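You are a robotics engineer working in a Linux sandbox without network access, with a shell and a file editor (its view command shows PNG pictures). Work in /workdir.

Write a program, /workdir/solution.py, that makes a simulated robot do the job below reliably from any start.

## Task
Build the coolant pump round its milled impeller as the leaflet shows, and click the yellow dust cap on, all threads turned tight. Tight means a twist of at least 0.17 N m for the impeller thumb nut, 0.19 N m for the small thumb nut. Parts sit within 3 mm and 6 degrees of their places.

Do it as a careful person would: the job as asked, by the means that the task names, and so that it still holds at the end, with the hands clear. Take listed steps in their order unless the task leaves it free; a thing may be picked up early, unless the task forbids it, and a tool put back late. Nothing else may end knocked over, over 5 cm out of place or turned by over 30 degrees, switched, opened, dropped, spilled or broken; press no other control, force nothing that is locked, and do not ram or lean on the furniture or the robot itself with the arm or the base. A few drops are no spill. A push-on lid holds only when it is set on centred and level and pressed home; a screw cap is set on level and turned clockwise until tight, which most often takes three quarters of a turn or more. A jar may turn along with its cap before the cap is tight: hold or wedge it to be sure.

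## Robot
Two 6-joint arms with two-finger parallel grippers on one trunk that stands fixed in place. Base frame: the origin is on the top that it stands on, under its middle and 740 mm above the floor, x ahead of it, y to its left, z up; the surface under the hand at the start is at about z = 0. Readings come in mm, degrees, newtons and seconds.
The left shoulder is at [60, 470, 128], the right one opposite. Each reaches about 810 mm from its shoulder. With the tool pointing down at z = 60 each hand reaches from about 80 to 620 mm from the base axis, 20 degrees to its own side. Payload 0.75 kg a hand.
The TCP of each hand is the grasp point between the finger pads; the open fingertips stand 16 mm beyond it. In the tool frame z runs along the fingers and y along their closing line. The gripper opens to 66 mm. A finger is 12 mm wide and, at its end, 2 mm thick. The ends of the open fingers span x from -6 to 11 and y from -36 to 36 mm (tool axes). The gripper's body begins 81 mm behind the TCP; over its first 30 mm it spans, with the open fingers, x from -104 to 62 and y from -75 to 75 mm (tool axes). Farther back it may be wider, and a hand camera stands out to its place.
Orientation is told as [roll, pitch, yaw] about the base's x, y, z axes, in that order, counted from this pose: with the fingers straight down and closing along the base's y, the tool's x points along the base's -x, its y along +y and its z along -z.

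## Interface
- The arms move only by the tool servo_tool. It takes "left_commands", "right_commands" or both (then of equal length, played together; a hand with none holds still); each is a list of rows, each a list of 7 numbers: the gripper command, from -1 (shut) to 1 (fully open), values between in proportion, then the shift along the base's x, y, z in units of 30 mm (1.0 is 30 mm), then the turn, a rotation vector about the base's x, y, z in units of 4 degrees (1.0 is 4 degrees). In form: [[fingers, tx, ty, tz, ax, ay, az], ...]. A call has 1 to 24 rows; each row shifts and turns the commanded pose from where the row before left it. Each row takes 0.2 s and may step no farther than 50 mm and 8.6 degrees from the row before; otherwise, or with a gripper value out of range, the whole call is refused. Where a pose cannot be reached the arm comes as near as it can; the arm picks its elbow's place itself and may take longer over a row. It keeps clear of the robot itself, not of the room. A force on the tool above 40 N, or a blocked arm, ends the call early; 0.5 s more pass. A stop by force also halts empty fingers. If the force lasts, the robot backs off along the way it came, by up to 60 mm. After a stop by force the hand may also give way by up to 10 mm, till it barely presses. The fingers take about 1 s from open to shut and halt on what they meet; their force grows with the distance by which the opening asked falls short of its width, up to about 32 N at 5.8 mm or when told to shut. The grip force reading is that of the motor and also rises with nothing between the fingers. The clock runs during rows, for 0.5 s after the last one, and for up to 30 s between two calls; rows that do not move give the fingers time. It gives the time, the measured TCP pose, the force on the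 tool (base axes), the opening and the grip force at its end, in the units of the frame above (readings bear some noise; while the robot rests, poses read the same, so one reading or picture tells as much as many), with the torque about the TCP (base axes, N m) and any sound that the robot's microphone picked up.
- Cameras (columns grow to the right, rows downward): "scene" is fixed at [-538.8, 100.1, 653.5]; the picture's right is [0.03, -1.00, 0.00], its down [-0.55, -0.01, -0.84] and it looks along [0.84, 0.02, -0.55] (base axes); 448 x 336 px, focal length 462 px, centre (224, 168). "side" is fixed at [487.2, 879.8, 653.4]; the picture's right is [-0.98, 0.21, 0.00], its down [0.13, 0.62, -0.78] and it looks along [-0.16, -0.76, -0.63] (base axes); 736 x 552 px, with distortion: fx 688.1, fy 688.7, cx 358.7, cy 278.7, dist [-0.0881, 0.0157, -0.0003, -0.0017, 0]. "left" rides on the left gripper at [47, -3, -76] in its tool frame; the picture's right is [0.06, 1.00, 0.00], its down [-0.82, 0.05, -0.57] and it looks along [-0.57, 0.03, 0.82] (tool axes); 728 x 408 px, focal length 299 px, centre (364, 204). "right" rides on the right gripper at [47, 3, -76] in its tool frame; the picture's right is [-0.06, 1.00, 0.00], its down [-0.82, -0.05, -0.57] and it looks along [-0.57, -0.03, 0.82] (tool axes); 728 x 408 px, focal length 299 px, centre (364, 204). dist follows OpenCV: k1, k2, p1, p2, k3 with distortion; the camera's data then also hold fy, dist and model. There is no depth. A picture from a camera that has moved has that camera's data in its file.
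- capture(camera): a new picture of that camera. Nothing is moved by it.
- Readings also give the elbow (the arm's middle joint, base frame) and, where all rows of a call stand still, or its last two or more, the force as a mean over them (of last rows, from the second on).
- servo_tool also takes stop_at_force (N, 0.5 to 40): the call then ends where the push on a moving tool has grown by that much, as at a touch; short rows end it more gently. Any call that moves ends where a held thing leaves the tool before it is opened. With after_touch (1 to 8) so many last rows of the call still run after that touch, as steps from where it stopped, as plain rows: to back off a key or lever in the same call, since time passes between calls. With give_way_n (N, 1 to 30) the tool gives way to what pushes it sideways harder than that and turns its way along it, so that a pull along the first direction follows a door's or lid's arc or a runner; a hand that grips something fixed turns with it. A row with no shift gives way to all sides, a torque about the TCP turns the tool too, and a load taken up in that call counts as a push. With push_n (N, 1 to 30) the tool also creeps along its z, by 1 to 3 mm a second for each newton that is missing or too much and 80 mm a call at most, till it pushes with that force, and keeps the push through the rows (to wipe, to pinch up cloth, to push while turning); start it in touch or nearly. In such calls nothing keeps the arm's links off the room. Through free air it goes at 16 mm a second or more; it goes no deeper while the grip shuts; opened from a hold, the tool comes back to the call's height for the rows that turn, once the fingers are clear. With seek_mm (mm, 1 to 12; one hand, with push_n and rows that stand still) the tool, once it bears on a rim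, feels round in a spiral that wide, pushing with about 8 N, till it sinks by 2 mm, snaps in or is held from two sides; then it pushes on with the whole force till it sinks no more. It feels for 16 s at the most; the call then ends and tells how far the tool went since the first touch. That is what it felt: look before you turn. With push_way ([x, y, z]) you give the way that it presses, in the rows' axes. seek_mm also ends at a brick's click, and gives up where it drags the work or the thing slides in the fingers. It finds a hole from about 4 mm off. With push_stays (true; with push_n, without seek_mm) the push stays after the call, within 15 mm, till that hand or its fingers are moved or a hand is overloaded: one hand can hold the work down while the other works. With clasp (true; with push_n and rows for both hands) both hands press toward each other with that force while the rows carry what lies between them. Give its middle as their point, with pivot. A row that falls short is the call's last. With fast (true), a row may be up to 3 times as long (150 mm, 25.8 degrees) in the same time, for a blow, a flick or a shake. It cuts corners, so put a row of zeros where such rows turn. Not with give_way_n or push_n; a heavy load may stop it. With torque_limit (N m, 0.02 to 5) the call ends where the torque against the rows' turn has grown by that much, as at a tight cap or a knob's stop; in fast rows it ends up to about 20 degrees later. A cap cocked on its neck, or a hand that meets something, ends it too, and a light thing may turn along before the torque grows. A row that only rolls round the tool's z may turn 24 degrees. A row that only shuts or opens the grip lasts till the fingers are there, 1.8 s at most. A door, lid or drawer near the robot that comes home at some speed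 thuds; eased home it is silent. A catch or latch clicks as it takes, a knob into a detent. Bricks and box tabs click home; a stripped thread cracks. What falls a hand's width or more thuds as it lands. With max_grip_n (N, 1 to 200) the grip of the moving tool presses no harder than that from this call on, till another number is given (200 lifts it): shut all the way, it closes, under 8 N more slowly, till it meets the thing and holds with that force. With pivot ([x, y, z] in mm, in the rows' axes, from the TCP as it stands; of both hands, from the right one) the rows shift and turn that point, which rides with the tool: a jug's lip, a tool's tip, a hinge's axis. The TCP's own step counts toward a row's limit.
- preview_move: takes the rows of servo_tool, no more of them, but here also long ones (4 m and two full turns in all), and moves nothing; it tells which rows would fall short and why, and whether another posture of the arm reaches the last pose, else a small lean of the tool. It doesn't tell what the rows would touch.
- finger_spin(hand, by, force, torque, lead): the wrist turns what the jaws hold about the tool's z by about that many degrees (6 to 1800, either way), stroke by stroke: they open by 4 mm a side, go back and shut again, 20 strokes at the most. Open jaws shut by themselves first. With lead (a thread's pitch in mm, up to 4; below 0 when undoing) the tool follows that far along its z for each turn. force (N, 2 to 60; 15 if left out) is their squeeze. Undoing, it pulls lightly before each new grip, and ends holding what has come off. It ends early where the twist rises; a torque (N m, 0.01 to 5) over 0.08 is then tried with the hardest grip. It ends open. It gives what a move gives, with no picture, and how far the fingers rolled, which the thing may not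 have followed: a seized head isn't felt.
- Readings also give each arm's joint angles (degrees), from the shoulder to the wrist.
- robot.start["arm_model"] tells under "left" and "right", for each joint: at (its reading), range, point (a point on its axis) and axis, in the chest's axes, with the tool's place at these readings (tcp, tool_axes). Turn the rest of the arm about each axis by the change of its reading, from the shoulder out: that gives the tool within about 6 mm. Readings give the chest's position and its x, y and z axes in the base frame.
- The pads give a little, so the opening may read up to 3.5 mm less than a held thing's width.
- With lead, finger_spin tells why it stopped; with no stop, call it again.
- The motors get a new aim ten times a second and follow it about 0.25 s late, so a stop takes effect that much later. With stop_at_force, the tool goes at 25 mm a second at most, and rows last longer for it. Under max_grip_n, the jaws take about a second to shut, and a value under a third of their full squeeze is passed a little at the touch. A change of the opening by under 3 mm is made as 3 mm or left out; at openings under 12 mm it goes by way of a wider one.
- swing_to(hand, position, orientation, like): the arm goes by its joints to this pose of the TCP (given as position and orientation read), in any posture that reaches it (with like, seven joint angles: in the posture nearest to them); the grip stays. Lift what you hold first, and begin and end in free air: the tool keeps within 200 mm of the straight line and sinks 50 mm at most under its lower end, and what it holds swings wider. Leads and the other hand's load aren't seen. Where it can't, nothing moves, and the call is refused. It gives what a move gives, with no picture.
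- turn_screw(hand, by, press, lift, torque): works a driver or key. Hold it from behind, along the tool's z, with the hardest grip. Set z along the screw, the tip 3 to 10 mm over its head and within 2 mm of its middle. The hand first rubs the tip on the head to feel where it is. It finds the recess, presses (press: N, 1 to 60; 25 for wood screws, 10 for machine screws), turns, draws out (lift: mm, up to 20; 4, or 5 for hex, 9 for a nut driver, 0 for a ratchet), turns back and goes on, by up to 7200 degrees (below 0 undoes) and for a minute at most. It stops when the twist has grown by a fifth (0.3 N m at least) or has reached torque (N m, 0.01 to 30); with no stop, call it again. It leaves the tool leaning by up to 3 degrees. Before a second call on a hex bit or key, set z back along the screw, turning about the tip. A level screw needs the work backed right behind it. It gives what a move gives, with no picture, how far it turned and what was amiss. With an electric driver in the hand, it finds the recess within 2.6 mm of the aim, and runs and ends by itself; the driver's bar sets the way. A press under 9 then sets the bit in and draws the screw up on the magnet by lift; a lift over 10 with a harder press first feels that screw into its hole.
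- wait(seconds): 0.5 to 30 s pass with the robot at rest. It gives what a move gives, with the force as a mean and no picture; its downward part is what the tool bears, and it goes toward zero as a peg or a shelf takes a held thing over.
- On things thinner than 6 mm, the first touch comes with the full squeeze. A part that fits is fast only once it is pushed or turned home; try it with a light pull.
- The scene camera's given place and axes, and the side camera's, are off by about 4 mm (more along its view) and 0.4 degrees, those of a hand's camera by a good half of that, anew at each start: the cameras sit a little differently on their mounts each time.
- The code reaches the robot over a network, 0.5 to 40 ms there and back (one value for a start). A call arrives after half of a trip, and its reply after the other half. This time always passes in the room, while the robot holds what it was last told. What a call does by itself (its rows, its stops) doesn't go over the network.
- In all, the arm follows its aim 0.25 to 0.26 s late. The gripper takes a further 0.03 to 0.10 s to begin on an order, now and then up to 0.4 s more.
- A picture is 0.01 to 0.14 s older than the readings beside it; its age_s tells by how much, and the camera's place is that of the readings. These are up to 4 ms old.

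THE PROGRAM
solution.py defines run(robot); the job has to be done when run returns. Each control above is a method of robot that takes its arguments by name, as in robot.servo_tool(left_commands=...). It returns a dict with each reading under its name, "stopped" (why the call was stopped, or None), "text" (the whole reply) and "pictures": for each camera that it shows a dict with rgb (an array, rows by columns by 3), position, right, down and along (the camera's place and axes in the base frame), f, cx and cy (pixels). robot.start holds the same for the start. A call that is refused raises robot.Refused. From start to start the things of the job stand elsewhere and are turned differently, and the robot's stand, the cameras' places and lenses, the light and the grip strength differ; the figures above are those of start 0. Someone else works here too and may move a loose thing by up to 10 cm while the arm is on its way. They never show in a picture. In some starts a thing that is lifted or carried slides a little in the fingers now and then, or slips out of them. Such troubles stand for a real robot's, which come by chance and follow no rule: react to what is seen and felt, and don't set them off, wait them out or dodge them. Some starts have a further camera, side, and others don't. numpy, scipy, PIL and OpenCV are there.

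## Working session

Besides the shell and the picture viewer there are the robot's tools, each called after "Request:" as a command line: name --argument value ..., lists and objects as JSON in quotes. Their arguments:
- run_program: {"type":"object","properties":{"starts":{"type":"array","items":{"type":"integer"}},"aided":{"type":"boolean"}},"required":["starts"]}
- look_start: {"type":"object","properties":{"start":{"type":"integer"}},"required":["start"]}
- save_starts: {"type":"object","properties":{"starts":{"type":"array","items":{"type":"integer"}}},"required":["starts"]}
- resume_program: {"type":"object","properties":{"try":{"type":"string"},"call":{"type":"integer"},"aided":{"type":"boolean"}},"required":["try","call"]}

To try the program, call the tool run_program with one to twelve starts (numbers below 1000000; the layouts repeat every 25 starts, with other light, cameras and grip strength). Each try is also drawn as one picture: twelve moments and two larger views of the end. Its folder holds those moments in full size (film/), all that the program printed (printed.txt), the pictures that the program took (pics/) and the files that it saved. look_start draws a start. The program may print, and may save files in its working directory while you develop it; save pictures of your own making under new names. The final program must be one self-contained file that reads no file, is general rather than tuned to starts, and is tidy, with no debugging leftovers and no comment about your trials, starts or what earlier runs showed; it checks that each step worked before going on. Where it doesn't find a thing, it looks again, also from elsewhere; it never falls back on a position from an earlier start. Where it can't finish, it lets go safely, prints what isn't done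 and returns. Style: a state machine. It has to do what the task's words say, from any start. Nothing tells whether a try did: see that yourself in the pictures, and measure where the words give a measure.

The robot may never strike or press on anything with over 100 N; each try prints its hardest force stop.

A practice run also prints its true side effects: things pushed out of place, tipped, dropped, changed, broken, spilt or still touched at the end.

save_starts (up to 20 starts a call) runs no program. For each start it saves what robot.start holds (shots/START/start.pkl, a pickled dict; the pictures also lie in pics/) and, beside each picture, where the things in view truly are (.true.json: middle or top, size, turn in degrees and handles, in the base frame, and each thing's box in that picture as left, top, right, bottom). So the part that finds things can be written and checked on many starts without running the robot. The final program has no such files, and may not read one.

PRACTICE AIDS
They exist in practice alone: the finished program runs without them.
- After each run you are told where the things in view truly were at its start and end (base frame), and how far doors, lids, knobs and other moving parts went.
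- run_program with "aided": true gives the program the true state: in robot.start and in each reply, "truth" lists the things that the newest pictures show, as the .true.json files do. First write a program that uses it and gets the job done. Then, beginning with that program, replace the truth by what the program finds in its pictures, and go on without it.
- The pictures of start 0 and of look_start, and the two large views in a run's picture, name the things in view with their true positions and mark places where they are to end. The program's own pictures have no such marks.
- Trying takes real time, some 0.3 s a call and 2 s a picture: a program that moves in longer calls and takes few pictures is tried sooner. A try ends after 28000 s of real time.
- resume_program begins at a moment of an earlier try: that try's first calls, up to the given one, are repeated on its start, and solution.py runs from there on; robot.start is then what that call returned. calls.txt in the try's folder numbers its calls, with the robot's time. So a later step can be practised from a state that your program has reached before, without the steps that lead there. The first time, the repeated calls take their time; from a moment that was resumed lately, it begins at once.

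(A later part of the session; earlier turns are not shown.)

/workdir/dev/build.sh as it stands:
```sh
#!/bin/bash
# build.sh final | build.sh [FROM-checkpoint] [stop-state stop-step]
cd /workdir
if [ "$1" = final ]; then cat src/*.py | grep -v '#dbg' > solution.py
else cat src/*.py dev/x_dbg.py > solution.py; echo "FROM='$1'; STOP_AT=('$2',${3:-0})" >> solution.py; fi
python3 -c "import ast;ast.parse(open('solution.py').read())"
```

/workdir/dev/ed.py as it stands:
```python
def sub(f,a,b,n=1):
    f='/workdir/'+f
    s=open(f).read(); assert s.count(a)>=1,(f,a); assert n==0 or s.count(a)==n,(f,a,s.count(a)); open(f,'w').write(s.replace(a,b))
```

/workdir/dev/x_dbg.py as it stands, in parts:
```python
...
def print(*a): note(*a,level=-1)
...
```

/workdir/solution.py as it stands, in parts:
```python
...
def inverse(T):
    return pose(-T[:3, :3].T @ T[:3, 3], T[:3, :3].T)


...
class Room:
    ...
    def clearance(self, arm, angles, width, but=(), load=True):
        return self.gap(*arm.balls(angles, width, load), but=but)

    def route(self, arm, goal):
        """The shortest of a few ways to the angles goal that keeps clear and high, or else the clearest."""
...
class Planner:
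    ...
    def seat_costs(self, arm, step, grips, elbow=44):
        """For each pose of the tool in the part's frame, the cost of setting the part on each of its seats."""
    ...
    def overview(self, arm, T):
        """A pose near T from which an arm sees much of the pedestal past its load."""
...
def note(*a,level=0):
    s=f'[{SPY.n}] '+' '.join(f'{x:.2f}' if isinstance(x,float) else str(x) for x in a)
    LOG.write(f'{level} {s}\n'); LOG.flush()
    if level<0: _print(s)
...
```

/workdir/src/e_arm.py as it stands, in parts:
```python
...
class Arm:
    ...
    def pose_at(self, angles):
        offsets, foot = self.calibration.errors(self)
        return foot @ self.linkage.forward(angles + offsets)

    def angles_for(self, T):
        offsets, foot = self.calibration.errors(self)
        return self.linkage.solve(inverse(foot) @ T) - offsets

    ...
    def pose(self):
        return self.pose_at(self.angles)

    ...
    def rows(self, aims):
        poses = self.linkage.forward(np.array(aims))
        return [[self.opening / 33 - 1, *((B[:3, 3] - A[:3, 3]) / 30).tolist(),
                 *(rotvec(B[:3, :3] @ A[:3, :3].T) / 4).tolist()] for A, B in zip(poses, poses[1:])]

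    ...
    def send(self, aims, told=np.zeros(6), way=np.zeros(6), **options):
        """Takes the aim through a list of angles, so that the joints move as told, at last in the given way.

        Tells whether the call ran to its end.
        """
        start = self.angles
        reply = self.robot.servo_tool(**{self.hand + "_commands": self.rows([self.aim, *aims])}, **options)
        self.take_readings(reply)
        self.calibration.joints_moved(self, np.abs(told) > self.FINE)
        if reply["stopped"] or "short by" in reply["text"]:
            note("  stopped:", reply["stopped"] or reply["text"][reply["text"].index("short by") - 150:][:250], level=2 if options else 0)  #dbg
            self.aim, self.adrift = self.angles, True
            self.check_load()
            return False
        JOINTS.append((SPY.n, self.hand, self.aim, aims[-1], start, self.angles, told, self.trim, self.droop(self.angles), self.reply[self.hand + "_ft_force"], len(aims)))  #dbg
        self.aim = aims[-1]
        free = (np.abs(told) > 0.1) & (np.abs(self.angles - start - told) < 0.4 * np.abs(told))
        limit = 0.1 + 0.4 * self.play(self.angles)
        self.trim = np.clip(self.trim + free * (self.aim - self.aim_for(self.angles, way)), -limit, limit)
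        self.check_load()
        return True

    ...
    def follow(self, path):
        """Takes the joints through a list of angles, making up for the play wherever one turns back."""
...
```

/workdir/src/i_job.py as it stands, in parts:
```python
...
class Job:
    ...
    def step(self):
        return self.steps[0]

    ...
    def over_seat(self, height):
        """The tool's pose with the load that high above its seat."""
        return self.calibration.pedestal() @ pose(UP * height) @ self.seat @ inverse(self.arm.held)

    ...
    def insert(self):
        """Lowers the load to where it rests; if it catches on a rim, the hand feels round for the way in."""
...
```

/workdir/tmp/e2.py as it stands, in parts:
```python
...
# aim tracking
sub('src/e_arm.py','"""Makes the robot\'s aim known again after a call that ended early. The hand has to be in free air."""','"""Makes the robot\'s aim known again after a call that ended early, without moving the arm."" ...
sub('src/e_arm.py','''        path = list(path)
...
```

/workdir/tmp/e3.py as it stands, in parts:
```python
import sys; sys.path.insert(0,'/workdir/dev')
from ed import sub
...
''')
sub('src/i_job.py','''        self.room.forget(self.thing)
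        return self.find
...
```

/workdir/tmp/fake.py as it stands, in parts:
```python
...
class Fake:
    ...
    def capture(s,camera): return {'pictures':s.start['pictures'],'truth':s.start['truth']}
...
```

Request:
run_program --starts '[201,202,205,207,208,211,212,213,214,215,217,218]' --aided true

```text
start 201: the program ran to its end; ended at 978 s after 789 calls; force stops 0; side effects: none; picture: runs/020_start201/film.png
truly, at the start (base frame, mm): shaft seal middle [285.0, 310.0, 5.0], turned 135.0 degrees; bronze spacer middle [364.0, 406.0, 5.0], turned -119.0 degrees; milled impeller middle [409.0, 349.0, 16.0], turned 99.0 degrees; dowel pin middle [153.0, -97.0, 24.0], turned -110.0 degrees; dowel pin middle [136.0, -144.0, 24.0], turned -110.0 degrees; pump casing middle [559.0, 285.0, 20.0], turned 41.0 degrees; inlet cover middle [77.0, 216.0, 19.0], turned -1.0 degrees; impeller thumb nut middle [355.0, 502.0, 11.0], turned -47.0 degrees; dust cap middle [26.0, -174.0, 7.0], turned -151.0 degrees; small thumb nut middle [105.0, 38.0, 8.0], turned 61.0 degrees; small thumb nut middle [357.0, 16.0, 8.0], turned -138.0 degrees; small thumb nut middle [229.0, -24.0, 8.0], turned 58.0 degrees; leaflet middle [497.0, -170.0, 133.0], turned -137.0 degrees; pump pedestal middle [276.0, 120.0, 51.0], turned -135.0 degrees
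truly, at the end (base frame, mm): shaft seal middle [276.0, 120.0, 44.0], turned 104.0 degrees; bronze spacer middle [276.0, 120.0, 53.0], turned -167.0 degrees; milled impeller middle [276.0, 120.0, 73.0], turned 42.0 degrees; dowel pin middle [239.0, 157.0, 46.0], turned -90.0 degrees; dowel pin middle [326.0, 134.0, 46.0], turned -90.0 degrees; pump casing middle [275.0, 119.0, 60.0], turned -135.0 degrees; inlet cover middle [279.0, 132.0, 99.0], turned -15.0 degrees; impeller thumb nut middle [276.0, 120.0, 99.0], turned -74.0 degrees; dust cap middle [276.0, 120.0, 115.0], turned -122.0 degrees; small thumb nut middle [313.0, 83.0, 96.0], turned 104.0 degrees; small thumb nut middle [225.0, 107.0, 96.0], turned -65.0 degrees; small thumb nut middle [290.0, 171.0, 96.0], turned -140.0 degrees; pump pedestal middle [276.0, 120.0, 51.0], turned -135.0 degrees; dowel holder middle [145.0, -120.0, 10.0], turned -110.0 degrees; leaflet middle [497.0, -170.0, 133.0], turned -137.0 degrees
[789] The pump is built.
calls 789 cpu 101

start 202: the program ran to its end; ended at 961 s after 778 calls; force stops 0; side effects: none; picture: runs/020_start202/film.png
truly, at the start (base frame, mm): shaft seal middle [190.0, 165.0, 5.0], turned -83.0 degrees; bronze spacer middle [348.0, 338.0, 5.0], turned -42.0 degrees; milled impeller middle [281.0, 312.0, 16.0], turned -8.0 degrees; dowel pin middle [12.0, -164.0, 24.0], turned -121.0 degrees; dowel pin middle [-14.0, -207.0, 24.0], turned -121.0 degrees; pump casing middle [493.0, 113.0, 20.0], turned 144.0 degrees; inlet cover middle [145.0, -86.0, 19.0], turned -121.0 degrees; impeller thumb nut middle [266.0, 198.0, 11.0], turned -41.0 degrees; dust cap middle [119.0, -267.0, 7.0], turned 115.0 degrees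; small thumb nut middle [136.0, 72.0, 8.0], turned -46.0 degrees; small thumb nut middle [71.0, 60.0, 8.0], turned 123.0 degrees; small thumb nut middle [450.0, -59.0, 8.0], turned 111.0 degrees; pump pedestal middle [276.0, 50.0, 51.0], turned -135.0 degrees; leaflet middle [583.0, -119.0, 133.0], turned -134.0 degrees; dowel holder middle [-1.0, -185.0, 10.0], turned -121.0 degrees
truly, at the end (base frame, mm): shaft seal middle [276.0, 49.0, 45.0], turned -81.0 degrees; bronze spacer middle [276.0, 50.0, 53.0], turned -87.0 degrees; milled impeller middle [276.0, 49.0, 73.0], turned -17.0 degrees; dowel pin middle [326.0, 63.0, 46.0], turned -163.0 degrees; dowel pin middle [239.0, 86.0, 46.0], turned -152.0 degrees; pump casing middle [275.0, 48.0, 60.0], turned -135.0 degrees; inlet cover middle [285.0, 41.0, 99.0], turned -135.0 degrees; impeller thumb nut middle [276.0, 50.0, 99.0], turned -3.0 degrees; dust cap middle [276.0, 49.0, 115.0], turned 115.0 degrees; small thumb nut middle [289.0, 101.0, 96.0], turned 11.0 degrees; small thumb nut middle [313.0, 12.0, 96.0], turned 166.0 degrees; small thumb nut middle [225.0, 36.0, 96.0], turned -148.0 degrees; dowel holder middle [0.0, -185.0, 10.0], turned -121.0 degrees; pump pedestal middle [276.0, 50.0, 51.0], turned -135.0 degrees
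[778] The pump is built.
calls 778 cpu 86

start 205: the program ran to its end; ended at 859 s after 695 calls; force stops 0; side effects: none; picture: runs/020_start205/film.png
truly, at the start (base frame, mm): shaft seal middle [155.0, 83.0, 5.0], turned -108.0 degrees; bronze spacer middle [302.0, 204.0, 5.0], turned -140.0 degrees; milled impeller middle [566.0, 344.0, 16.0], turned 26.0 degrees; dowel pin middle [72.0, -86.0, 24.0], turned -150.0 degrees; dowel pin middle [29.0, -111.0, 24.0], turned -150.0 degrees; pump casing middle [447.0, 125.0, 20.0], turned -148.0 degrees; inlet cover middle [218.0, -160.0, 19.0], turned 33.0 degrees; impeller thumb nut middle [512.0, 246.0, 11.0], turned -142.0 degrees; dust cap middle [-101.0, -232.0, 7.0], turned -60.0 degrees; small thumb nut middle [130.0, -231.0, 8.0], turned -75.0 degrees; small thumb nut middle [150.0, 147.0, 8.0], turned -58.0 degrees; small thumb nut middle [155.0, -367.0, 8.0], turned 24.0 degrees; leaflet middle [587.0, -129.0, 133.0], turned -141.0 degrees
truly, at the end (base frame, mm): shaft seal middle [276.0, 49.0, 44.0], turned -108.0 degrees; bronze spacer middle [276.0, 49.0, 53.0], turned -157.0 degrees; milled impeller middle [276.0, 49.0, 73.0], turned -16.0 degrees; dowel pin middle [326.0, 63.0, 46.0], turned -120.0 degrees; dowel pin middle [239.0, 86.0, 46.0], turned -120.0 degrees; pump casing middle [275.0, 47.0, 60.0], turned -135.0 degrees; inlet cover middle [284.0, 40.0, 99.0], turned -135.0 degrees; impeller thumb nut middle [276.0, 50.0, 99.0], turned 177.0 degrees; dust cap middle [-101.0, -232.0, 7.0], turned -60.0 degrees; small thumb nut middle [313.0, 12.0, 96.0], turned -18.0 degrees; small thumb nut middle [289.0, 101.0, 96.0], turned -16.0 degrees; small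 thumb nut middle [155.0, -367.0, 8.0], turned 24.0 degrees; dowel holder middle [51.0, -100.0, 10.0], turned -150.0 degrees; pump pedestal middle [276.0, 50.0, 51.0], turned -135.0 degrees
[626] Trouble: the right arm does not get through
[637] Trouble: the right arm does not get through
[648] Trouble: the right arm does not get through
[659] Trouble: the right arm does not get through
[670] Trouble: the right arm does not get through
[681] Trouble: the right arm does not get through
[692] Trouble: the right arm does not get through
[692] Giving up: getting over trouble has failed 6 times
[695] Not done: small thumb nut, dust cap
calls 695 cpu 75

start 207: the program ran to its end; ended at 1000 s after 820 calls; force stops 0; side effects: none; picture: runs/020_start207/film.png
truly, at the start (base frame, mm): shaft seal middle [387.0, 272.0, 5.0], turned -11.0 degrees; bronze spacer middle [109.0, 99.0, 5.0], turned -153.0 degrees; milled impeller middle [546.0, 375.0, 16.0], turned -17.0 degrees; dowel pin middle [91.0, -169.0, 24.0], turned -143.0 degrees; dowel pin middle [51.0, -199.0, 24.0], turned -143.0 degrees; pump casing middle [501.0, 86.0, 20.0], turned -114.0 degrees; inlet cover middle [272.0, -156.0, 19.0], turned -140.0 degrees; impeller thumb nut middle [403.0, 178.0, 11.0], turned 13.0 degrees; dust cap middle [-33.0, -104.0, 7.0], turned 17.0 degrees; small thumb nut middle [328.0, -62.0, 8.0], turned -47.0 degrees; small thumb nut middle [87.0, -268.0, 8.0], turned -126.0 degrees; small thumb nut middle [-54.0, -204.0, 8.0], turned 158.0 degrees; pump pedestal middle [276.0, 50.0, 51.0], turned -135.0 degrees; leaflet middle [565.0, -203.0, 133.0], turned -136.0 degrees; dowel holder middle [71.0, -184.0, 10.0], turned -143.0 degrees
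truly, at the end (base frame, mm): shaft seal middle [276.0, 50.0, 45.0], turned -46.0 degrees; bronze spacer middle [276.0, 50.0, 53.0], turned -134.0 degrees; milled impeller middle [276.0, 50.0, 73.0], turned -17.0 degrees; dowel pin middle [326.0, 63.0, 46.0], turned -122.0 degrees; dowel pin middle [239.0, 87.0, 46.0], turned -178.0 degrees; pump casing middle [275.0, 49.0, 60.0], turned -135.0 degrees; inlet cover middle [263.0, 47.0, 99.0], turned 105.0 degrees; impeller thumb nut middle [276.0, 50.0, 99.0], turned 48.0 degrees; dust cap middle [275.0, 50.0, 115.0], turned -28.0 degrees; small thumb nut middle [289.0, 101.0, 96.0], turned 42.0 degrees; small thumb nut middle [225.0, 36.0, 96.0], turned -42.0 degrees; small thumb nut middle [313.0, 12.0, 96.0], turned -172.0 degrees; dowel holder middle [70.0, -185.0, 10.0], turned -144.0 degrees; pump pedestal middle [276.0, 50.0, 51.0], turned -135.0 degrees; leaflet middle [565.0, -203.0, 133.0], turned -136.0 degrees
[820] The pump is built.
calls 820 cpu 98

start 208: the program ran to its end; ended at 91 s after 76 calls; force stops 0; side effects: none; picture: runs/020_start208/film.png
truly, at the start (base frame, mm): shaft seal middle [355.0, 224.0, 5.0], turned 111.0 degrees; bronze spacer middle [509.0, 402.0, 5.0], turned 137.0 degrees; milled impeller middle [175.0, 279.0, 16.0], turned -170.0 degrees; dowel pin middle [123.0, -166.0, 24.0], turned -162.0 degrees; dowel pin middle [76.0, -181.0, 24.0], turned -162.0 degrees; pump casing middle [502.0, 153.0, 20.0], turned 9.0 degrees; inlet cover middle [223.0, -95.0, 19.0], turned 121.0 degrees; impeller thumb nut middle [418.0, 295.0, 11.0], turned -97.0 degrees; dust cap middle [0.0, -104.0, 7.0], turned 126.0 degrees; small thumb nut middle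 [41.0, 101.0, 8.0], turned -83.0 degrees; small thumb nut middle [139.0, 209.0, 8.0], turned 10.0 degrees; small thumb nut middle [345.0, 21.0, 8.0], turned -82.0 degrees; pump pedestal middle [276.0, 120.0, 51.0], turned -135.0 degrees; leaflet middle [589.0, -112.0, 133.0], turned -132.0 degrees; dowel holder middle [99.0, -174.0, 10.0], turned -162.0 degrees
truly, at the end (base frame, mm): shaft seal middle [276.0, 121.0, 45.0], turned 49.0 degrees; bronze spacer middle [509.0, 402.0, 5.0], turned 137.0 degrees; milled impeller middle [175.0, 279.0, 16.0], turned -170.0 degrees; dowel pin middle [123.0, -166.0, 24.0], turned -162.0 degrees; dowel pin middle [76.0, -181.0, 24.0], turned -162.0 degrees; pump casing middle [502.0, 153.0, 20.0], turned 9.0 degrees; inlet cover middle [223.0, -95.0, 19.0], turned 121.0 degrees; impeller thumb nut middle [418.0, 295.0, 11.0], turned -97.0 degrees; dust cap middle [0.0, -104.0, 7.0], turned 126.0 degrees; small thumb nut middle [41.0, 101.0, 8.0], turned -83.0 degrees; small thumb nut middle [139.0, 209.0, 8.0], turned 10.0 degrees; small thumb nut middle [345.0, 21.0, 8.0], turned -82.0 degrees; dowel holder middle [99.0, -174.0, 10.0], turned -162.0 degrees; pump pedestal middle [276.0, 120.0, 51.0], turned -135.0 degrees
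[76] Traceback (most recent call last):
  File "solution.py", line 2024, in run
    else: Job(SPY).run()
          ~~~~~~~~~~~~^^
  File "solution.py", line 1459, in run
    state = state()
  File "solution.py", line 1722, in approach
    self.room.mirages += [self.thing] * (self.thing.scale < 1)
                         ~~~~~~~~~~~~~^~~~~~~~~~~~~~~~~~~~~~~~
TypeError: can't multiply sequence by non-int of type 'numpy.bool'

calls 76 cpu 8

start 211: the program ran to its end; ended at 967 s after 814 calls; force stops 0; side effects: none; picture: runs/020_start211/film.png
truly, at the start (base frame, mm): shaft seal middle [394.0, 376.0, 5.0], turned 46.0 degrees; bronze spacer middle [315.0, 475.0, 5.0], turned 33.0 degrees; milled impeller middle [600.0, 254.0, 16.0], turned 127.0 degrees; dowel pin middle [152.0, -12.0, 24.0], turned -133.0 degrees; pump casing middle [478.0, 160.0, 20.0], turned -128.0 degrees; inlet cover middle [383.0, -36.0, 19.0], turned 130.0 degrees; impeller thumb nut middle [458.0, 379.0, 11.0], turned 150.0 degrees; dust cap middle [106.0, 86.0, 7.0], turned 72.0 degrees; small thumb nut middle [202.0, 24.0, 8.0], turned 155.0 degrees; small thumb nut middle [4.0, -109.0, 8.0], turned -107.0 degrees; small thumb nut middle [191.0, -248.0, 8.0], turned 122.0 degrees; pump pedestal middle [276.0, 120.0, 51.0], turned -135.0 degrees; dowel holder middle [135.0, -31.0, 10.0], turned -133.0 degrees; leaflet middle [625.0, -88.0, 133.0], turned -136.0 degrees
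truly, at the end (base frame, mm): bronze spacer middle [276.0, 120.0, 53.0], turned -27.0 degrees; milled impeller middle [276.0, 120.0, 73.0], turned 104.0 degrees; dowel pin middle [239.0, 157.0, 46.0], turned -120.0 degrees; pump casing middle [275.0, 118.0, 60.0], turned -135.0 degrees; inlet cover middle [265.0, 117.0, 99.0], turned 105.0 degrees; impeller thumb nut middle [276.0, 120.0, 99.0], turned 154.0 degrees; dust cap middle [277.0, 120.0, 116.0], turned 87.0 degrees; small thumb nut middle [313.0, 83.0, 96.0], turned -135.0 degrees; small thumb nut middle [289.0, 171.0, 96.0], turned 146.0 degrees; small thumb nut middle [225.0, 106.0, 96.0], turned -75.0 degrees; pump pedestal middle [276.0, 120.0, 51.0], turned -135.0 degrees; dowel holder middle [135.0, -32.0, 10.0], turned -134.0 degrees
[814] The pump is built.
calls 814 cpu 73

start 212: the program ran to its end; ended at 986 s after 822 calls; force stops 0; side effects: none; picture: runs/020_start212/film.png
truly, at the start (base frame, mm): shaft seal middle [192.0, 142.0, 5.0], turned -43.0 degrees; bronze spacer middle [282.0, 366.0, 5.0], turned -131.0 degrees; milled impeller middle [364.0, 246.0, 16.0], turned 52.0 degrees; dowel pin middle [66.0, -93.0, 24.0], turned -99.0 degrees; dowel pin middle [57.0, -142.0, 24.0], turned -99.0 degrees; pump casing middle [445.0, 149.0, 20.0], turned -136.0 degrees; inlet cover middle [196.0, -224.0, 19.0], turned 138.0 degrees; impeller thumb nut middle [437.0, -40.0, 11.0], turned 180.0 degrees; dust cap middle [-41.0, -214.0, 7.0], turned 156.0 degrees; small thumb nut middle [301.0, -120.0, 8.0], turned -28.0 degrees; small thumb nut middle [101.0, 194.0, 8.0], turned 61.0 degrees; small thumb nut middle [238.0, -113.0, 8.0], turned -147.0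 degrees; pump pedestal middle [276.0, 50.0, 51.0], turned -135.0 degrees; leaflet middle [547.0, -202.0, 133.0], turned -138.0 degrees; dowel holder middle [62.0, -117.0, 10.0], turned -99.0 degrees
truly, at the end (base frame, mm): shaft seal middle [276.0, 50.0, 44.0], turned -13.0 degrees; bronze spacer middle [276.0, 50.0, 53.0], turned -163.0 degrees; milled impeller middle [276.0, 50.0, 73.0], turned 44.0 degrees; dowel pin middle [326.0, 63.0, 46.0], turned -60.0 degrees; dowel pin middle [239.0, 86.0, 46.0], turned -120.0 degrees; pump casing middle [274.0, 48.0, 60.0], turned -135.0 degrees; inlet cover middle [278.0, 62.0, 99.0], turned -15.0 degrees; impeller thumb nut middle [276.0, 50.0, 99.0], turned -72.0 degrees; dust cap middle [275.0, 50.0, 115.0], turned 112.0 degrees; small thumb nut middle [225.0, 36.0, 96.0], turned 101.0 degrees; small thumb nut middle [313.0, 12.0, 96.0], turned -166.0 degrees; small thumb nut middle [289.0, 101.0, 96.0], turned -24.0 degrees; dowel holder middle [61.0, -118.0, 10.0], turned -99.0 degrees; pump pedestal middle [276.0, 50.0, 51.0], turned -135.0 degrees; leaflet middle [547.0, -202.0, 133.0], turned -138.0 degrees
[755] Trouble: the hand has strayed from the small thumb nut
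[822] The pump is built.
calls 822 cpu 81

start 213: the program ran to its end; ended at 964 s after 796 calls; force stops 0; side effects: none; picture: runs/020_start213/film.png
truly, at the start (base frame, mm): shaft seal middle [493.0, 287.0, 5.0], turned -128.0 degrees; bronze spacer middle [389.0, 346.0, 5.0], turned -116.0 degrees; milled impeller middle [321.0, 223.0, 16.0], turned 173.0 degrees; dowel pin middle [30.0, -149.0, 24.0], turned -151.0 degrees; dowel pin middle [-14.0, -173.0, 24.0], turned -151.0 degrees; pump casing middle [457.0, 127.0, 20.0], turned 50.0 degrees; inlet cover middle [232.0, -125.0, 19.0], turned -134.0 degrees; impeller thumb nut middle [596.0, 247.0, 11.0], turned 56.0 degrees; dust cap middle [59.0, -233.0, 7.0], turned 107.0 degrees; small thumb nut middle [184.0, -267.0, 8.0], turned -55.0 degrees; small thumb nut middle [355.0, -55.0, 8.0], turned -173.0 degrees; small thumb nut middle [101.0, 9.0, 8.0], turned -46.0 degrees; pump pedestal middle [276.0, 50.0, 51.0], turned -135.0 degrees; leaflet middle [551.0, -169.0, 133.0], turned -143.0 degrees; dowel holder middle [8.0, -161.0, 10.0], turned -151.0 degrees
truly, at the end (base frame, mm): shaft seal middle [276.0, 49.0, 44.0], turned -173.0 degrees; bronze spacer middle [276.0, 49.0, 53.0], turned -163.0 degrees; milled impeller middle [276.0, 49.0, 73.0], turned 165.0 degrees; dowel pin middle [326.0, 63.0, 46.0], turned -120.0 degrees; dowel pin middle [239.0, 86.0, 46.0], turned 180.0 degrees; pump casing middle [274.0, 48.0, 60.0], turned -135.0 degrees; inlet cover middle [284.0, 40.0, 99.0], turned -135.0 degrees; impeller thumb nut middle [276.0, 49.0, 99.0], turned 60.0 degrees; dust cap middle [275.0, 49.0, 115.0], turned 91.0 degrees; small thumb nut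 middle [224.0, 36.0, 96.0], turned 64.0 degrees; small thumb nut middle [289.0, 101.0, 96.0], turned -40.0 degrees; small thumb nut middle [313.0, 12.0, 96.0], turned 27.0 degrees; dowel holder middle [9.0, -162.0, 10.0], turned -151.0 degrees; pump pedestal middle [276.0, 49.0, 51.0], turned -135.0 degrees; leaflet middle [551.0, -169.0, 133.0], turned -143.0 degrees
[796] The pump is built.
calls 796 cpu 69

start 214: the program ran to its end; ended at 730 s after 517 calls; force stops 0; side effects: none; picture: runs/020_start214/film.png
truly, at the start (base frame, mm): bronze spacer middle [107.0, 183.0, 5.0], turned 159.0 degrees; milled impeller middle [330.0, 192.0, 16.0], turned 78.0 degrees; dowel pin middle [7.0, -196.0, 24.0], turned -100.0 degrees; dowel pin middle [-2.0, -245.0, 24.0], turned -100.0 degrees; pump casing middle [436.0, 81.0, 20.0], turned -7.0 degrees; inlet cover middle [181.0, -279.0, 19.0], turned 166.0 degrees; impeller thumb nut middle [332.0, -151.0, 11.0], turned -36.0 degrees; dust cap middle [59.0, -332.0, 7.0], turned 148.0 degrees; small thumb nut middle [236.0, 247.0, 8.0], turned 94.0 degrees; small thumb nut middle [-89.0, -153.0, 8.0], turned -49.0 degrees; small thumb nut middle [-106.0, -360.0, 8.0], turned 151.0 degrees; pump pedestal middle [205.0, -21.0, 51.0], turned -135.0 degrees; leaflet middle [573.0, -198.0, 133.0], turned -135.0 degrees; dowel holder middle [2.0, -220.0, 10.0], turned -100.0 degrees
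truly, at the end (base frame, mm): shaft seal middle [205.0, -21.0, 44.0], turned 144.0 degrees; milled impeller middle [205.0, -21.0, 73.0], turned 45.0 degrees; dowel pin middle [255.0, -8.0, 46.0], turned -135.0 degrees; dowel pin middle [168.0, 16.0, 46.0], turned -136.0 degrees; pump casing middle [436.0, 81.0, 20.0], turned -7.0 degrees; inlet cover middle [181.0, -279.0, 19.0], turned 166.0 degrees; impeller thumb nut middle [234.0, -104.0, 11.0], turned -146.0 degrees; dust cap middle [59.0, -332.0, 7.0], turned 148.0 degrees; small thumb nut middle [236.0, 247.0, 8.0], turned 94.0 degrees; small thumb nut middle [-89.0, -153.0, 8.0], turned -49.0 degrees; small thumb nut middle [-106.0, -360.0, 8.0], turned 151.0 degrees; pump pedestal middle [205.0, -21.0, 51.0], turned -135.0 degrees; dowel holder middle [3.0, -221.0, 10.0], turned -100.0 degrees; leaflet middle [573.0, -198.0, 133.0], turned -135.0 degrees
[283] Trouble: the impeller thumb nut has slipped out of the fingers
[517] Traceback (most recent call last):
  File "solution.py", line 2024, in run
    else: Job(SPY).run()
          ~~~~~~~~~~~~^^
  File "solution.py", line 1459, in run
    state = state()
  File "solution.py", line 1722, in approach
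    self.room.mirages += [self.thing] * (self.thing.scale < 1)
                         ~~~~~~~~~~~~~^~~~~~~~~~~~~~~~~~~~~~~~
TypeError: can't multiply sequence by non-int of type 'numpy.bool'

calls 517 cpu 78

start 215: the program ran to its end; ended at 95 s after 82 calls; force stops 0; side effects: none; picture: runs/020_start215/film.png
truly, at the start (base frame, mm): shaft seal middle [330.0, 329.0, 5.0], turned 24.0 degrees; bronze spacer middle [35.0, 118.0, 5.0], turned -125.0 degrees; milled impeller middle [205.0, 263.0, 16.0], turned -40.0 degrees; dowel pin middle [264.0, -233.0, 24.0], turned -95.0 degrees; dowel pin middle [260.0, -283.0, 24.0], turned -95.0 degrees; pump casing middle [462.0, 273.0, 20.0], turned -17.0 degrees; inlet cover middle [155.0, -1.0, 19.0], turned -153.0 degrees; impeller thumb nut middle [134.0, 320.0, 11.0], turned -13.0 degrees; dust cap middle [333.0, -61.0, 7.0], turned -78.0 degrees; small thumb nut middle [407.0, -50.0, 8.0], turned 107.0 degrees; small thumb nut middle [115.0, 131.0, 8.0], turned -177.0 degrees; small thumb nut middle [409.0, -317.0, 8.0], turned -90.0 degrees; pump pedestal middle [310.0, 80.0, 51.0], turned -90.0 degrees; dowel holder middle [262.0, -258.0, 10.0], turned -95.0 degrees; leaflet middle [665.0, 138.0, 133.0], turned -88.0 degrees
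truly, at the end (base frame, mm): shaft seal middle [310.0, 80.0, 45.0], turned 9.0 degrees; bronze spacer middle [-13.0, 163.0, 5.0], turned -128.0 degrees; milled impeller middle [205.0, 263.0, 16.0], turned -40.0 degrees; dowel pin middle [264.0, -233.0, 24.0], turned -95.0 degrees; dowel pin middle [260.0, -283.0, 24.0], turned -95.0 degrees; pump casing middle [462.0, 273.0, 20.0], turned -17.0 degrees; inlet cover middle [155.0, -1.0, 19.0], turned -153.0 degrees; impeller thumb nut middle [134.0, 320.0, 11.0], turned -13.0 degrees; dust cap middle [333.0, -61.0, 7.0], turned -78.0 degrees; small thumb nut middle [407.0, -50.0, 8.0], turned 107.0 degrees; small thumb nut middle [115.0, 131.0, 8.0], turned -177.0 degrees; small thumb nut middle [409.0, -317.0, 8.0], turned -90.0 degrees; dowel holder middle [262.0, -258.0, 10.0], turned -95.0 degrees; pump pedestal middle [310.0, 80.0, 51.0], turned -90.0 degrees
[82] Traceback (most recent call last):
  File "solution.py", line 2024, in run
    else: Job(SPY).run()
          ~~~~~~~~~~~~^^
  File "solution.py", line 1459, in run
    state = state()
  File "solution.py", line 1722, in approach
    self.room.mirages += [self.thing] * (self.thing.scale < 1)
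                         ~~~~~~~~~~~~~^~~~~~~~~~~~~~~~~~~~~~~~
TypeError: can't multiply sequence by non-int of type 'numpy.bool'

calls 82 cpu 8

start 217: the program ran to its end; ended at 1081 s after 888 calls; force stops 0; side effects: none; picture: runs/020_start217/film.png
truly, at the start (base frame, mm): shaft seal middle [182.0, 194.0, 5.0], turned -40.0 degrees; bronze spacer middle [268.0, 282.0, 5.0], turned 159.0 degrees; milled impeller middle [573.0, 370.0, 16.0], turned 24.0 degrees; dowel pin middle [164.0, -136.0, 24.0], turned -151.0 degrees; dowel pin middle [121.0, -160.0, 24.0], turned -151.0 degrees; pump casing middle [161.0, 321.0, 20.0], turned 31.0 degrees; inlet cover middle [268.0, -81.0, 19.0], turned -42.0 degrees; impeller thumb nut middle [518.0, 96.0, 11.0], turned 70.0 degrees; dust cap middle [158.0, 16.0, 7.0], turned -131.0 degrees; small thumb nut middle [58.0, -110.0, 8.0], turned -148.0 degrees; small thumb nut middle [-66.0, -62.0, 8.0], turned -110.0 degrees; small thumb nut middle [41.0, -183.0, 8.0], turned -6.0 degrees; leaflet middle [479.0, -179.0, 133.0], turned -141.0 degrees; pump pedestal middle [276.0, 120.0, 51.0], turned -135.0 degrees; dowel holder middle [142.0, -148.0, 10.0], turned -151.0 degrees
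truly, at the end (base frame, mm): milled impeller middle [276.0, 121.0, 73.0], turned -16.0 degrees; dowel pin middle [326.0, 135.0, 46.0], turned -134.0 degrees; dowel pin middle [238.0, 158.0, 46.0], turned -120.0 degrees; pump casing middle [274.0, 120.0, 60.0], turned -135.0 degrees; inlet cover middle [264.0, 118.0, 99.0], turned 106.0 degrees; impeller thumb nut middle [276.0, 121.0, 99.0], turned 119.0 degrees; dust cap middle [276.0, 121.0, 115.0], turned -115.0 degrees; small thumb nut middle [313.0, 84.0, 96.0], turned -107.0 degrees; small thumb nut middle [289.0, 172.0, 96.0], turned -83.0 degrees; small thumb nut middle [224.0, 107.0, 96.0], turned 80.0 degrees; dowel holder middle [143.0, -150.0, 10.0], turned -152.0 degrees; pump pedestal middle [276.0, 121.0, 51.0], turned -135.0 degrees; leaflet middle [479.0, -179.0, 133.0], turned -141.0 degrees
[269] Trouble: the impeller thumb nut has slipped out of the fingers
[377] Trouble: the casing has slipped out of the fingers
[888] The pump is built.
calls 888 cpu 92

start 218: the program ran to its end; ended at 740 s after 787 calls; force stops 0; side effects: pm nut1 is still touched; picture: runs/020_start218/film.png
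truly, at the start (base frame, mm): shaft seal middle [363.0, 42.0, 5.0], turned 71.0 degrees; bronze spacer middle [226.0, 304.0, 5.0], turned -177.0 degrees; milled impeller middle [487.0, 365.0, 16.0], turned -42.0 degrees; dowel pin middle [26.0, -88.0, 24.0], turned -128.0 degrees; dowel pin middle [-5.0, -127.0, 24.0], turned -128.0 degrees; pump casing middle [401.0, 501.0, 20.0], turned 69.0 degrees; inlet cover middle [212.0, -52.0, 19.0], turned 61.0 degrees; impeller thumb nut middle [409.0, 218.0, 11.0], turned 31.0 degrees; dust cap middle [152.0, 56.0, 7.0], turned -122.0 degrees; small thumb nut middle [246.0, 240.0, 8.0], turned -71.0 degrees; small thumb nut middle [-104.0, 57.0, 8.0], turned -118.0 degrees; small thumb nut middle [16.0, -183.0, 8.0], turned 167.0 degrees; pump pedestal middle [276.0, 120.0, 51.0], turned -135.0 degrees; leaflet middle [475.0, -148.0, 133.0], turned -139.0 degrees; dowel holder middle [10.0, -107.0, 10.0], turned -128.0 degrees
truly, at the end (base frame, mm): shaft seal middle [276.0, 120.0, 44.0], turned 84.0 degrees; bronze spacer middle [275.0, 120.0, 53.0], turned 164.0 degrees; milled impeller middle [276.0, 120.0, 73.0], turned -77.0 degrees; pump casing middle [274.0, 118.0, 60.0], turned -135.0 degrees; inlet cover middle [279.0, 131.0, 99.0], turned -15.0 degrees; impeller thumb nut middle [276.0, 120.0, 99.0], turned 64.0 degrees; dust cap middle [152.0, 56.0, 7.0], turned -122.0 degrees; small thumb nut middle [246.0, 240.0, 8.0], turned -71.0 degrees; small thumb nut middle [-95.0, 75.0, 70.0], turned -118.0 degrees; small thumb nut middle [313.0, 83.0, 96.0], turned 165.0 degrees; dowel holder middle [13.0, -108.0, 10.0], turned -126.0 degrees; leaflet middle [475.0, -148.0, 133.0], turned -139.0 degrees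; pump pedestal middle [276.0, 120.0, 51.0], turned -135.0 degrees
[553] Trouble: the left arm does not get through
[583] Trouble: the left arm does not get through
[613] Trouble: the left arm does not get through
[643] Trouble: the left arm does not get through
[673] Trouble: the left arm does not get through
[703] Trouble: the left arm does not get through
[733] Trouble: the left arm does not get through
[733] Giving up: getting over trouble has failed 6 times
[787] Not done: small thumb nut, small thumb nut, dust cap
calls 787 cpu 66
```

```bash
cd /workdir; W=260 dev/lg 020_start205 3 | awk -F'[][]' '$2>=612 && $2<=640' | head -40; echo; W=260 dev/lg 020_start218 3 | awk -F'[][]' '$2>=500 && $2<=556' | head -70
```

```text
[614] == check small thumb nut t=753
[615]   pedestal True share 0.61 n 150 [-0.6  0.4  0.7  0.1  0.  -0.1]
[615]  CHECK small thumb nut share 0.76 n 54 [ 0.5 -0.3  1.1 -0.7  1.  -0. ] seat 0.76 others 0.75
[615]    truth small thumb nut [-45.3 -26.9  96. ] [88.0, 104.0] tilt 0 ped [276.0, 50.0] -135.00
[615] == next_step small thumb nut t=0
[615] == find small thumb nut t=0
[615] == approach small thumb nut t=0
[615]  plan right lean 0 direct True cost 14 [ 44.6 -27.3 159.3  -2.3  48.1 -32.3] [ 160.9 -373.9   -0.7]
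[615]   route gap 46 ends [ 36.6 100. ]
[616]   route gap 7 ends [100.    7.5]
[618]   stopped: .4]
[620]   route gap 7 ends [19.2  7.5]
[621]   stopped: .2]
[623]   route gap 7 ends [21.5  7.5]
[624]   stopped: .9]
[626] Trouble: the right arm does not get through
[626] == recover small thumb nut t=769
[628] == carry_on small thumb nut t=771
[628] == find small thumb nut t=771
[628] == approach small thumb nut t=771
[628]  plan right lean 0 direct True cost 14 [ 44.6 -27.3 159.3  -2.3  48.1 -32.3] [ 160.9 -373.9   -0.7]
[628]   route gap 7 ends [35.8  7.5]
[629]   stopped: .3]
[631]   route gap 7 ends [22.9  7.5]
[632]   stopped: .6]
[634]   route gap 7 ends [21.4  7.5]
[635]   stopped: .3]
[637] Trouble: the right arm does not get through
[637] == recover small thumb nut t=784
[639] == carry_on small thumb nut t=786
[639] == find small thumb nut t=786
[639] == approach small thumb nut t=786
[639]  plan right lean 0 direct True cost 14 [ 44.6 -27.3 159.3  -2.3  48.1 -32.3] [ 160.9 -373.9   -0.7]
[639]   route gap 7 ends [34.9  7.5]
[640]   stopped: .3]

[500]   stroke 1957 tip [ 0.9 -0.3  8.2] j6 149 w 23.5 Tq 0.00 [-1.2, 1.6, -2.2] [-0.2 -0.2  0.2 -0.1 -0.1  3.1]
[506]   stroke 2099 tip [ 0.4 -0.2  9.1] j6 -7 w 23.5 Tq 0.09 [-0.6, 0.2, 0.1] [-0.1 -0.1  0.3  1.2 -0.6  2.3]
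[507]   stopped: stopped in row 15 (left hand): the torque grew by the amount asked; the commanded pose is now the measured one
[507]   stroke 2167 tip [0.5 0.  9. ] j6 60 w 23.5 Tq -0.12 [-5.0, 7.4, -0.4] [-0.   1.3  1.5 -0.5 -1.  -1. ]
[509]   tighten j6 61.7 Tq 0.244
[510]   tighten j6 64.1 Tq 0.318
[510] == release small thumb nut t=596
[513] == check small thumb nut t=599
[514]   pedestal True share 0.58 n 125 [ 0.3 -0.  -0.2 -0.4 -0.4 -0.1]
[514]  CHECK small thumb nut share 0.79 n 55 [0.5 0.6 0.7 0.1 1.3 0. ] seat 0.79 others 0.34
[514]    truth small thumb nut [ 0.  52.3 96. ] [88.0, 104.0] tilt 0 ped [276.0, 120.0] -135.00
[514] == next_step small thumb nut t=0
[514] == find small thumb nut t=0
[514] == approach small thumb nut t=0
[514]  plan left lean 0 direct True cost 4 [-112.6   25.    96.4   -0.5   60.9  -26.1] [-109.9   65.4   -0.6]
[514]   route gap 7 ends [21.1 12.6]
[516]   sees small-nut -98,56 0.78/1.9
[516]  plan left lean 0 direct True cost 6 [-110.7   25.6   95.    -0.4   61.6  -24.2] [-98.5  55.7   0.4]
[517] == pick small thumb nut t=0
[521]   spot share 0.75 [ 0.4  0.3  0.6 -0.2 -0.1  0. ]
[525]   at grasp [ 0.5 -0.1 -0.8  0.1 -0.5  0.1]
[527]   load share 0.77 [ 0.   0.  -0.  -0.8 -0.1 -0. ] w 24.00
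[530]   load share 0.74 [-0.  -0.   0.1 -0.4  0.   0. ] w 24.00
[530] == align small thumb nut t=0
[530]   overview [137.2 143.7 120.9 141.1 123.7 148.5  98.   95.6]
[530]   route gap -7 ends [-0.4 36.3]
[531]   stopped: 1, 23.8]
[533]   stopped: 9, 23.7]
[535]   stopped: 6, 23.8]
[537]   stopped: 5, 23.7]
[537]   route gap -9 ends [ 1.2 36.3]
[539]   stopped: 4, 23.7]
[541]   stopped: 7, 23.6]
[543]   stopped: 0, 23.5]
[545]   stopped: 0, 23.5]
[545]   route gap -9 ends [ 0.6 36.3]
[547]   stopped: 9, 23.5]
[549]   stopped: 8, 23.5]
[551]   stopped: 9, 23.4]
[553]   stopped: 0, 23.4]
[553] Trouble: the left arm does not get through
[553] == recover small thumb nut t=634
[555]   stopped: 4, 23.3]
```

```bash
cd /workdir; cat > tmp/e4.py <<'E'
import sys; sys.path.insert(0,'/workdir/dev')
from ed import sub
sub('src/i_job.py','''        self.room.mirages += [self.thing] * (self.thing.scale < 1)
''','''        if self.thing.scale < 1:
            self.room.mirages.append(self.thing)
''')
sub('src/e_arm.py','''reply["stopped"] or reply["text"][reply["text"].index("short by") - 150:][:250]''','''reply["stopped"] or [l[:400] for l in reply["text"].splitlines() if "short by" in l]''')
E
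python3 tmp/e4.py; ls runs/020_start218/ck_5*; dev/build.sh /workdir/runs/020_start218/ck_530.pkl; cat >> solution.py <<'E'
def experiment(job):
    arm=job.arm; step=job.step
    T=job.planner.overview(arm, job.over_seat(53)) if job.seat is not None else None
    costs = job.planner.seat_costs(arm, step, inverse(arm.held)[None], elbow=35)[0]; job.seat = step.seats[costs.argmin()]
    T=job.planner.overview(arm, job.over_seat(53))
    path=job.room.route(arm,arm.angles_for(T))
    note('now',arm.angles,arm.pose[:3,3],level=-1)
    for a in path: note(a,arm.pose_at(a)[:3,3],job.room.clearance(arm,[a],arm.width),level=-1)
    note(job.robot.preview_move(left_commands=arm.rows([arm.aim,*path[:24]]))['text'],level=-1)
    arm.follow(path); note(arm.reply['text'][:1500],level=-1)
    for c in ('scene','side'):
        try: job.robot.capture(camera=c)
        except Exception as e: note(e,level=-1)
E
cp solution.py tmp/exp218.py
```

```text
runs/020_start218/ck_513.pkl
runs/020_start218/ck_514.pkl
runs/020_start218/ck_517.pkl
runs/020_start218/ck_52.pkl
runs/020_start218/ck_530.pkl
runs/020_start218/ck_553.pkl
runs/020_start218/ck_559.pkl
runs/020_start218/ck_583.pkl
runs/020_start218/ck_589.pkl
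```

Request:
resume_program --try "020_start218" --call 530 --aided true

```text
start 218: the program ran to its end; ended at 618 s after 4 calls; force stops 0; side effects: pm nut1 is still touched; picture: runs/021_start218/film.png
truly, at the start (base frame, mm): shaft seal middle [363.0, 42.0, 5.0], turned 71.0 degrees; bronze spacer middle [226.0, 304.0, 5.0], turned -177.0 degrees; milled impeller middle [487.0, 365.0, 16.0], turned -42.0 degrees; dowel pin middle [26.0, -88.0, 24.0], turned -128.0 degrees; dowel pin middle [-5.0, -127.0, 24.0], turned -128.0 degrees; pump casing middle [401.0, 501.0, 20.0], turned 69.0 degrees; inlet cover middle [212.0, -52.0, 19.0], turned 61.0 degrees; impeller thumb nut middle [409.0, 218.0, 11.0], turned 31.0 degrees; dust cap middle [152.0, 56.0, 7.0], turned -122.0 degrees; small thumb nut middle [246.0, 240.0, 8.0], turned -71.0 degrees; small thumb nut middle [-104.0, 57.0, 8.0], turned -118.0 degrees; small thumb nut middle [16.0, -183.0, 8.0], turned 167.0 degrees; pump pedestal middle [276.0, 120.0, 51.0], turned -135.0 degrees; leaflet middle [475.0, -148.0, 133.0], turned -139.0 degrees; dowel holder middle [10.0, -107.0, 10.0], turned -128.0 degrees
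truly, at the end (base frame, mm): pump casing middle [274.0, 118.0, 60.0], turned -135.0 degrees; inlet cover middle [279.0, 131.0, 99.0], turned -15.0 degrees; dust cap middle [152.0, 56.0, 7.0], turned -122.0 degrees; small thumb nut middle [246.0, 240.0, 8.0], turned -71.0 degrees; small thumb nut middle [-102.0, 59.0, 67.0], turned -118.0 degrees; small thumb nut middle [313.0, 83.0, 96.0], turned 165.0 degrees; dowel holder middle [13.0, -108.0, 10.0], turned -126.0 degrees; leaflet middle [475.0, -148.0, 133.0], turned -139.0 degrees; pump pedestal middle [276.0, 120.0, 51.0], turned -135.0 degrees
04.2   -3.9  123.    -0.5   62.8  -30.3] [-15.3 175.5  88.2] [55.6]
[530] [-100.8   -4.3  122.3   -0.5   63.8  -33.8] [  2.1 171.1  93. ] [67.1]
[530] [-97.3  -4.6 121.7  -0.6  64.8 -37.3] [ 19.9 167.9  97.9] [84.5]
[530] [-93.9  -5.  121.1  -0.6  65.8 -40.8] [ 37.9 165.7 102.7] [87.]
[530] [-90.5  -5.4 120.4  -0.6  66.8 -44.3] [ 55.9 164.7 107.6] [91.2]
[530] [-87.   -5.8 119.8  -0.7  67.8 -47.8] [ 74.  164.9 112.5] [100.]
[530] [-83.6  -6.1 119.2  -0.7  68.8 -51.3] [ 92.1 166.2 117.4] [100.]
[530] [-80.2  -6.5 118.6  -0.7  69.8 -54.8] [110.1 168.7 122.3] [100.]
[530] [-76.8  -6.9 117.9  -0.8  70.8 -58.3] [127.8 172.4 127.3] [100.]
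[530] [-73.3  -7.2 117.3  -0.8  71.8 -61.8] [145.3 177.1 132.3] [89.3]
[530] [-69.9  -7.6 116.7  -0.8  72.8 -65.3] [162.4 183.  137.3] [77.8]
[530] [-66.5  -8.  116.   -0.9  73.8 -68.8] [179.1 190.  142.3] [69.7]
[530] [-63.   -8.4 115.4  -0.9  74.8 -72.3] [195.3 198.  147.3] [66.3]
[530] [-59.6  -8.7 114.8  -1.   75.8 -75.8] [210.9 207.  152.3] [67.6]
[530] [-56.2  -9.1 114.2  -1.   76.9 -79.3] [225.9 217.  157.4] [72.8]
[530] [-52.7  -9.5 113.5  -1.   77.9 -82.8] [240.2 227.9 162.5] [80.]
[530] [-51.3  -5.5 108.4  -1.   79.  -84.2] [260.2 214.6 166.6] [64.3]
[530] [-51.3   1.8  99.9  -1.   80.2 -84.3] [284.8 183.7 166.3] [44.2]
[530] [-51.3   5.3  95.8  -1.   80.7 -84.3] [296.4 168.9 164.5] [36.3]
[531] left hand would fall short: row 2, 3, 4, 5, 6, 7, 8, 9, 10, 11, 12, 13, 14, 15, 16, 17, 18, 19, 20, 21, 22, 23, 24 (row 2: the arm would meet the robot's body; short by 37.0 mm and 0.0 degrees; another posture of the arm reaches the last pose)
[532] time: 617.9
left_position: [-93.9, 66.2, 80.0]
left_orientation: [0.3, 1.6, -86.6]
left_ft_force: [-5.2, -15.3, -1.8]
left_wrist_torque: [0.38, -0.07, 0.0]
left_width: 24.0
left_grasp_force: 25.2
left_joint angles: [110.7, 20.0, 0.0, 91.6, 0.4, 70.1, 23.8]
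left_elbow: [4.0, 321.9, 389.9]
left hand out of reach, approached as far as the arm can: row 1 (row 1: the arm would meet the robot's body; short by 18.0 mm and 0.0 degrees)
right_position: [200.6, -321.8, 252.1]
right_orientation: [1.9, -0.2, 45.1]
right_ft_force: [0.4, -0.6, 0.3]
right_wrist_torque: [0.02, 0.01, 0.02]
right_width: 65.9
right_grasp_force: 0.2
right_joint angles: [44.7, -29.2, 0.0, 112.9, 1.9, 96.2, -0.2]
right_elbow: [-7.0, -536.9, 419.0]
left joints allow a turn about the tool's z of: [20.0, 0.0]
chest position: [-0.0, 0.0, 128.0]
chest axes: [[1.0, 0.0, 0.0], [0.0, 1.0, 0.0], [0.0, 0.0, 1.0]]
calls 534 cpu 0
```

```bash
cd /workdir; head -8 runs/021_start218/printed.txt | cut -c1-250; ls runs/021_start218/pics | tail -6; python3 - <<'E'
import cv2,glob,numpy as np
fs=sorted(glob.glob('/workdir/runs/021_start218/pics/*s[ci]*.png'))[-2:]
print(fs)
cv2.imwrite('/workdir/tmp/v.png',np.hstack([cv2.resize(cv2.imread(f),(896,672)) for f in fs]))
E
```

```text
[530] now [-110.6   20.9   90.8   -0.4   70.2  -23.8] [-97.6  55.1  80. ]
[530] [-110.6   17.4   95.6   -0.4   68.8  -23.8] [-90.9  72.5  82.7] [-5.]
[530] [-110.6   10.4  105.2   -0.4   66.1  -23.8] [-76.9 109.2  85.4] [-6.7]
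[530] [-110.6    3.8  114.4   -0.4   63.6  -23.8] [-62.9 146.1  84.3] [18.7]
[530] [-110.6   -2.5  123.2   -0.4   61.1  -23.7] [-48.9 182.7  79.9] [52.7]
[530] [-107.6   -3.5  123.6   -0.4   61.7  -26.8] [-32.5 181.   83.4] [52.2]
[530] [-104.2   -3.9  123.    -0.5   62.8  -30.3] [-15.3 175.5  88.2] [55.6]
[530] [-100.8   -4.3  122.3   -0.5   63.8  -33.8] [  2.1 171.1  93. ] [67.1]
580_left.json
580_left.png
583_scene.json
583_scene.png
584_side.json
584_side.png
['/workdir/runs/021_start218/pics/583_scene.png', '/workdir/runs/021_start218/pics/584_side.png']
```

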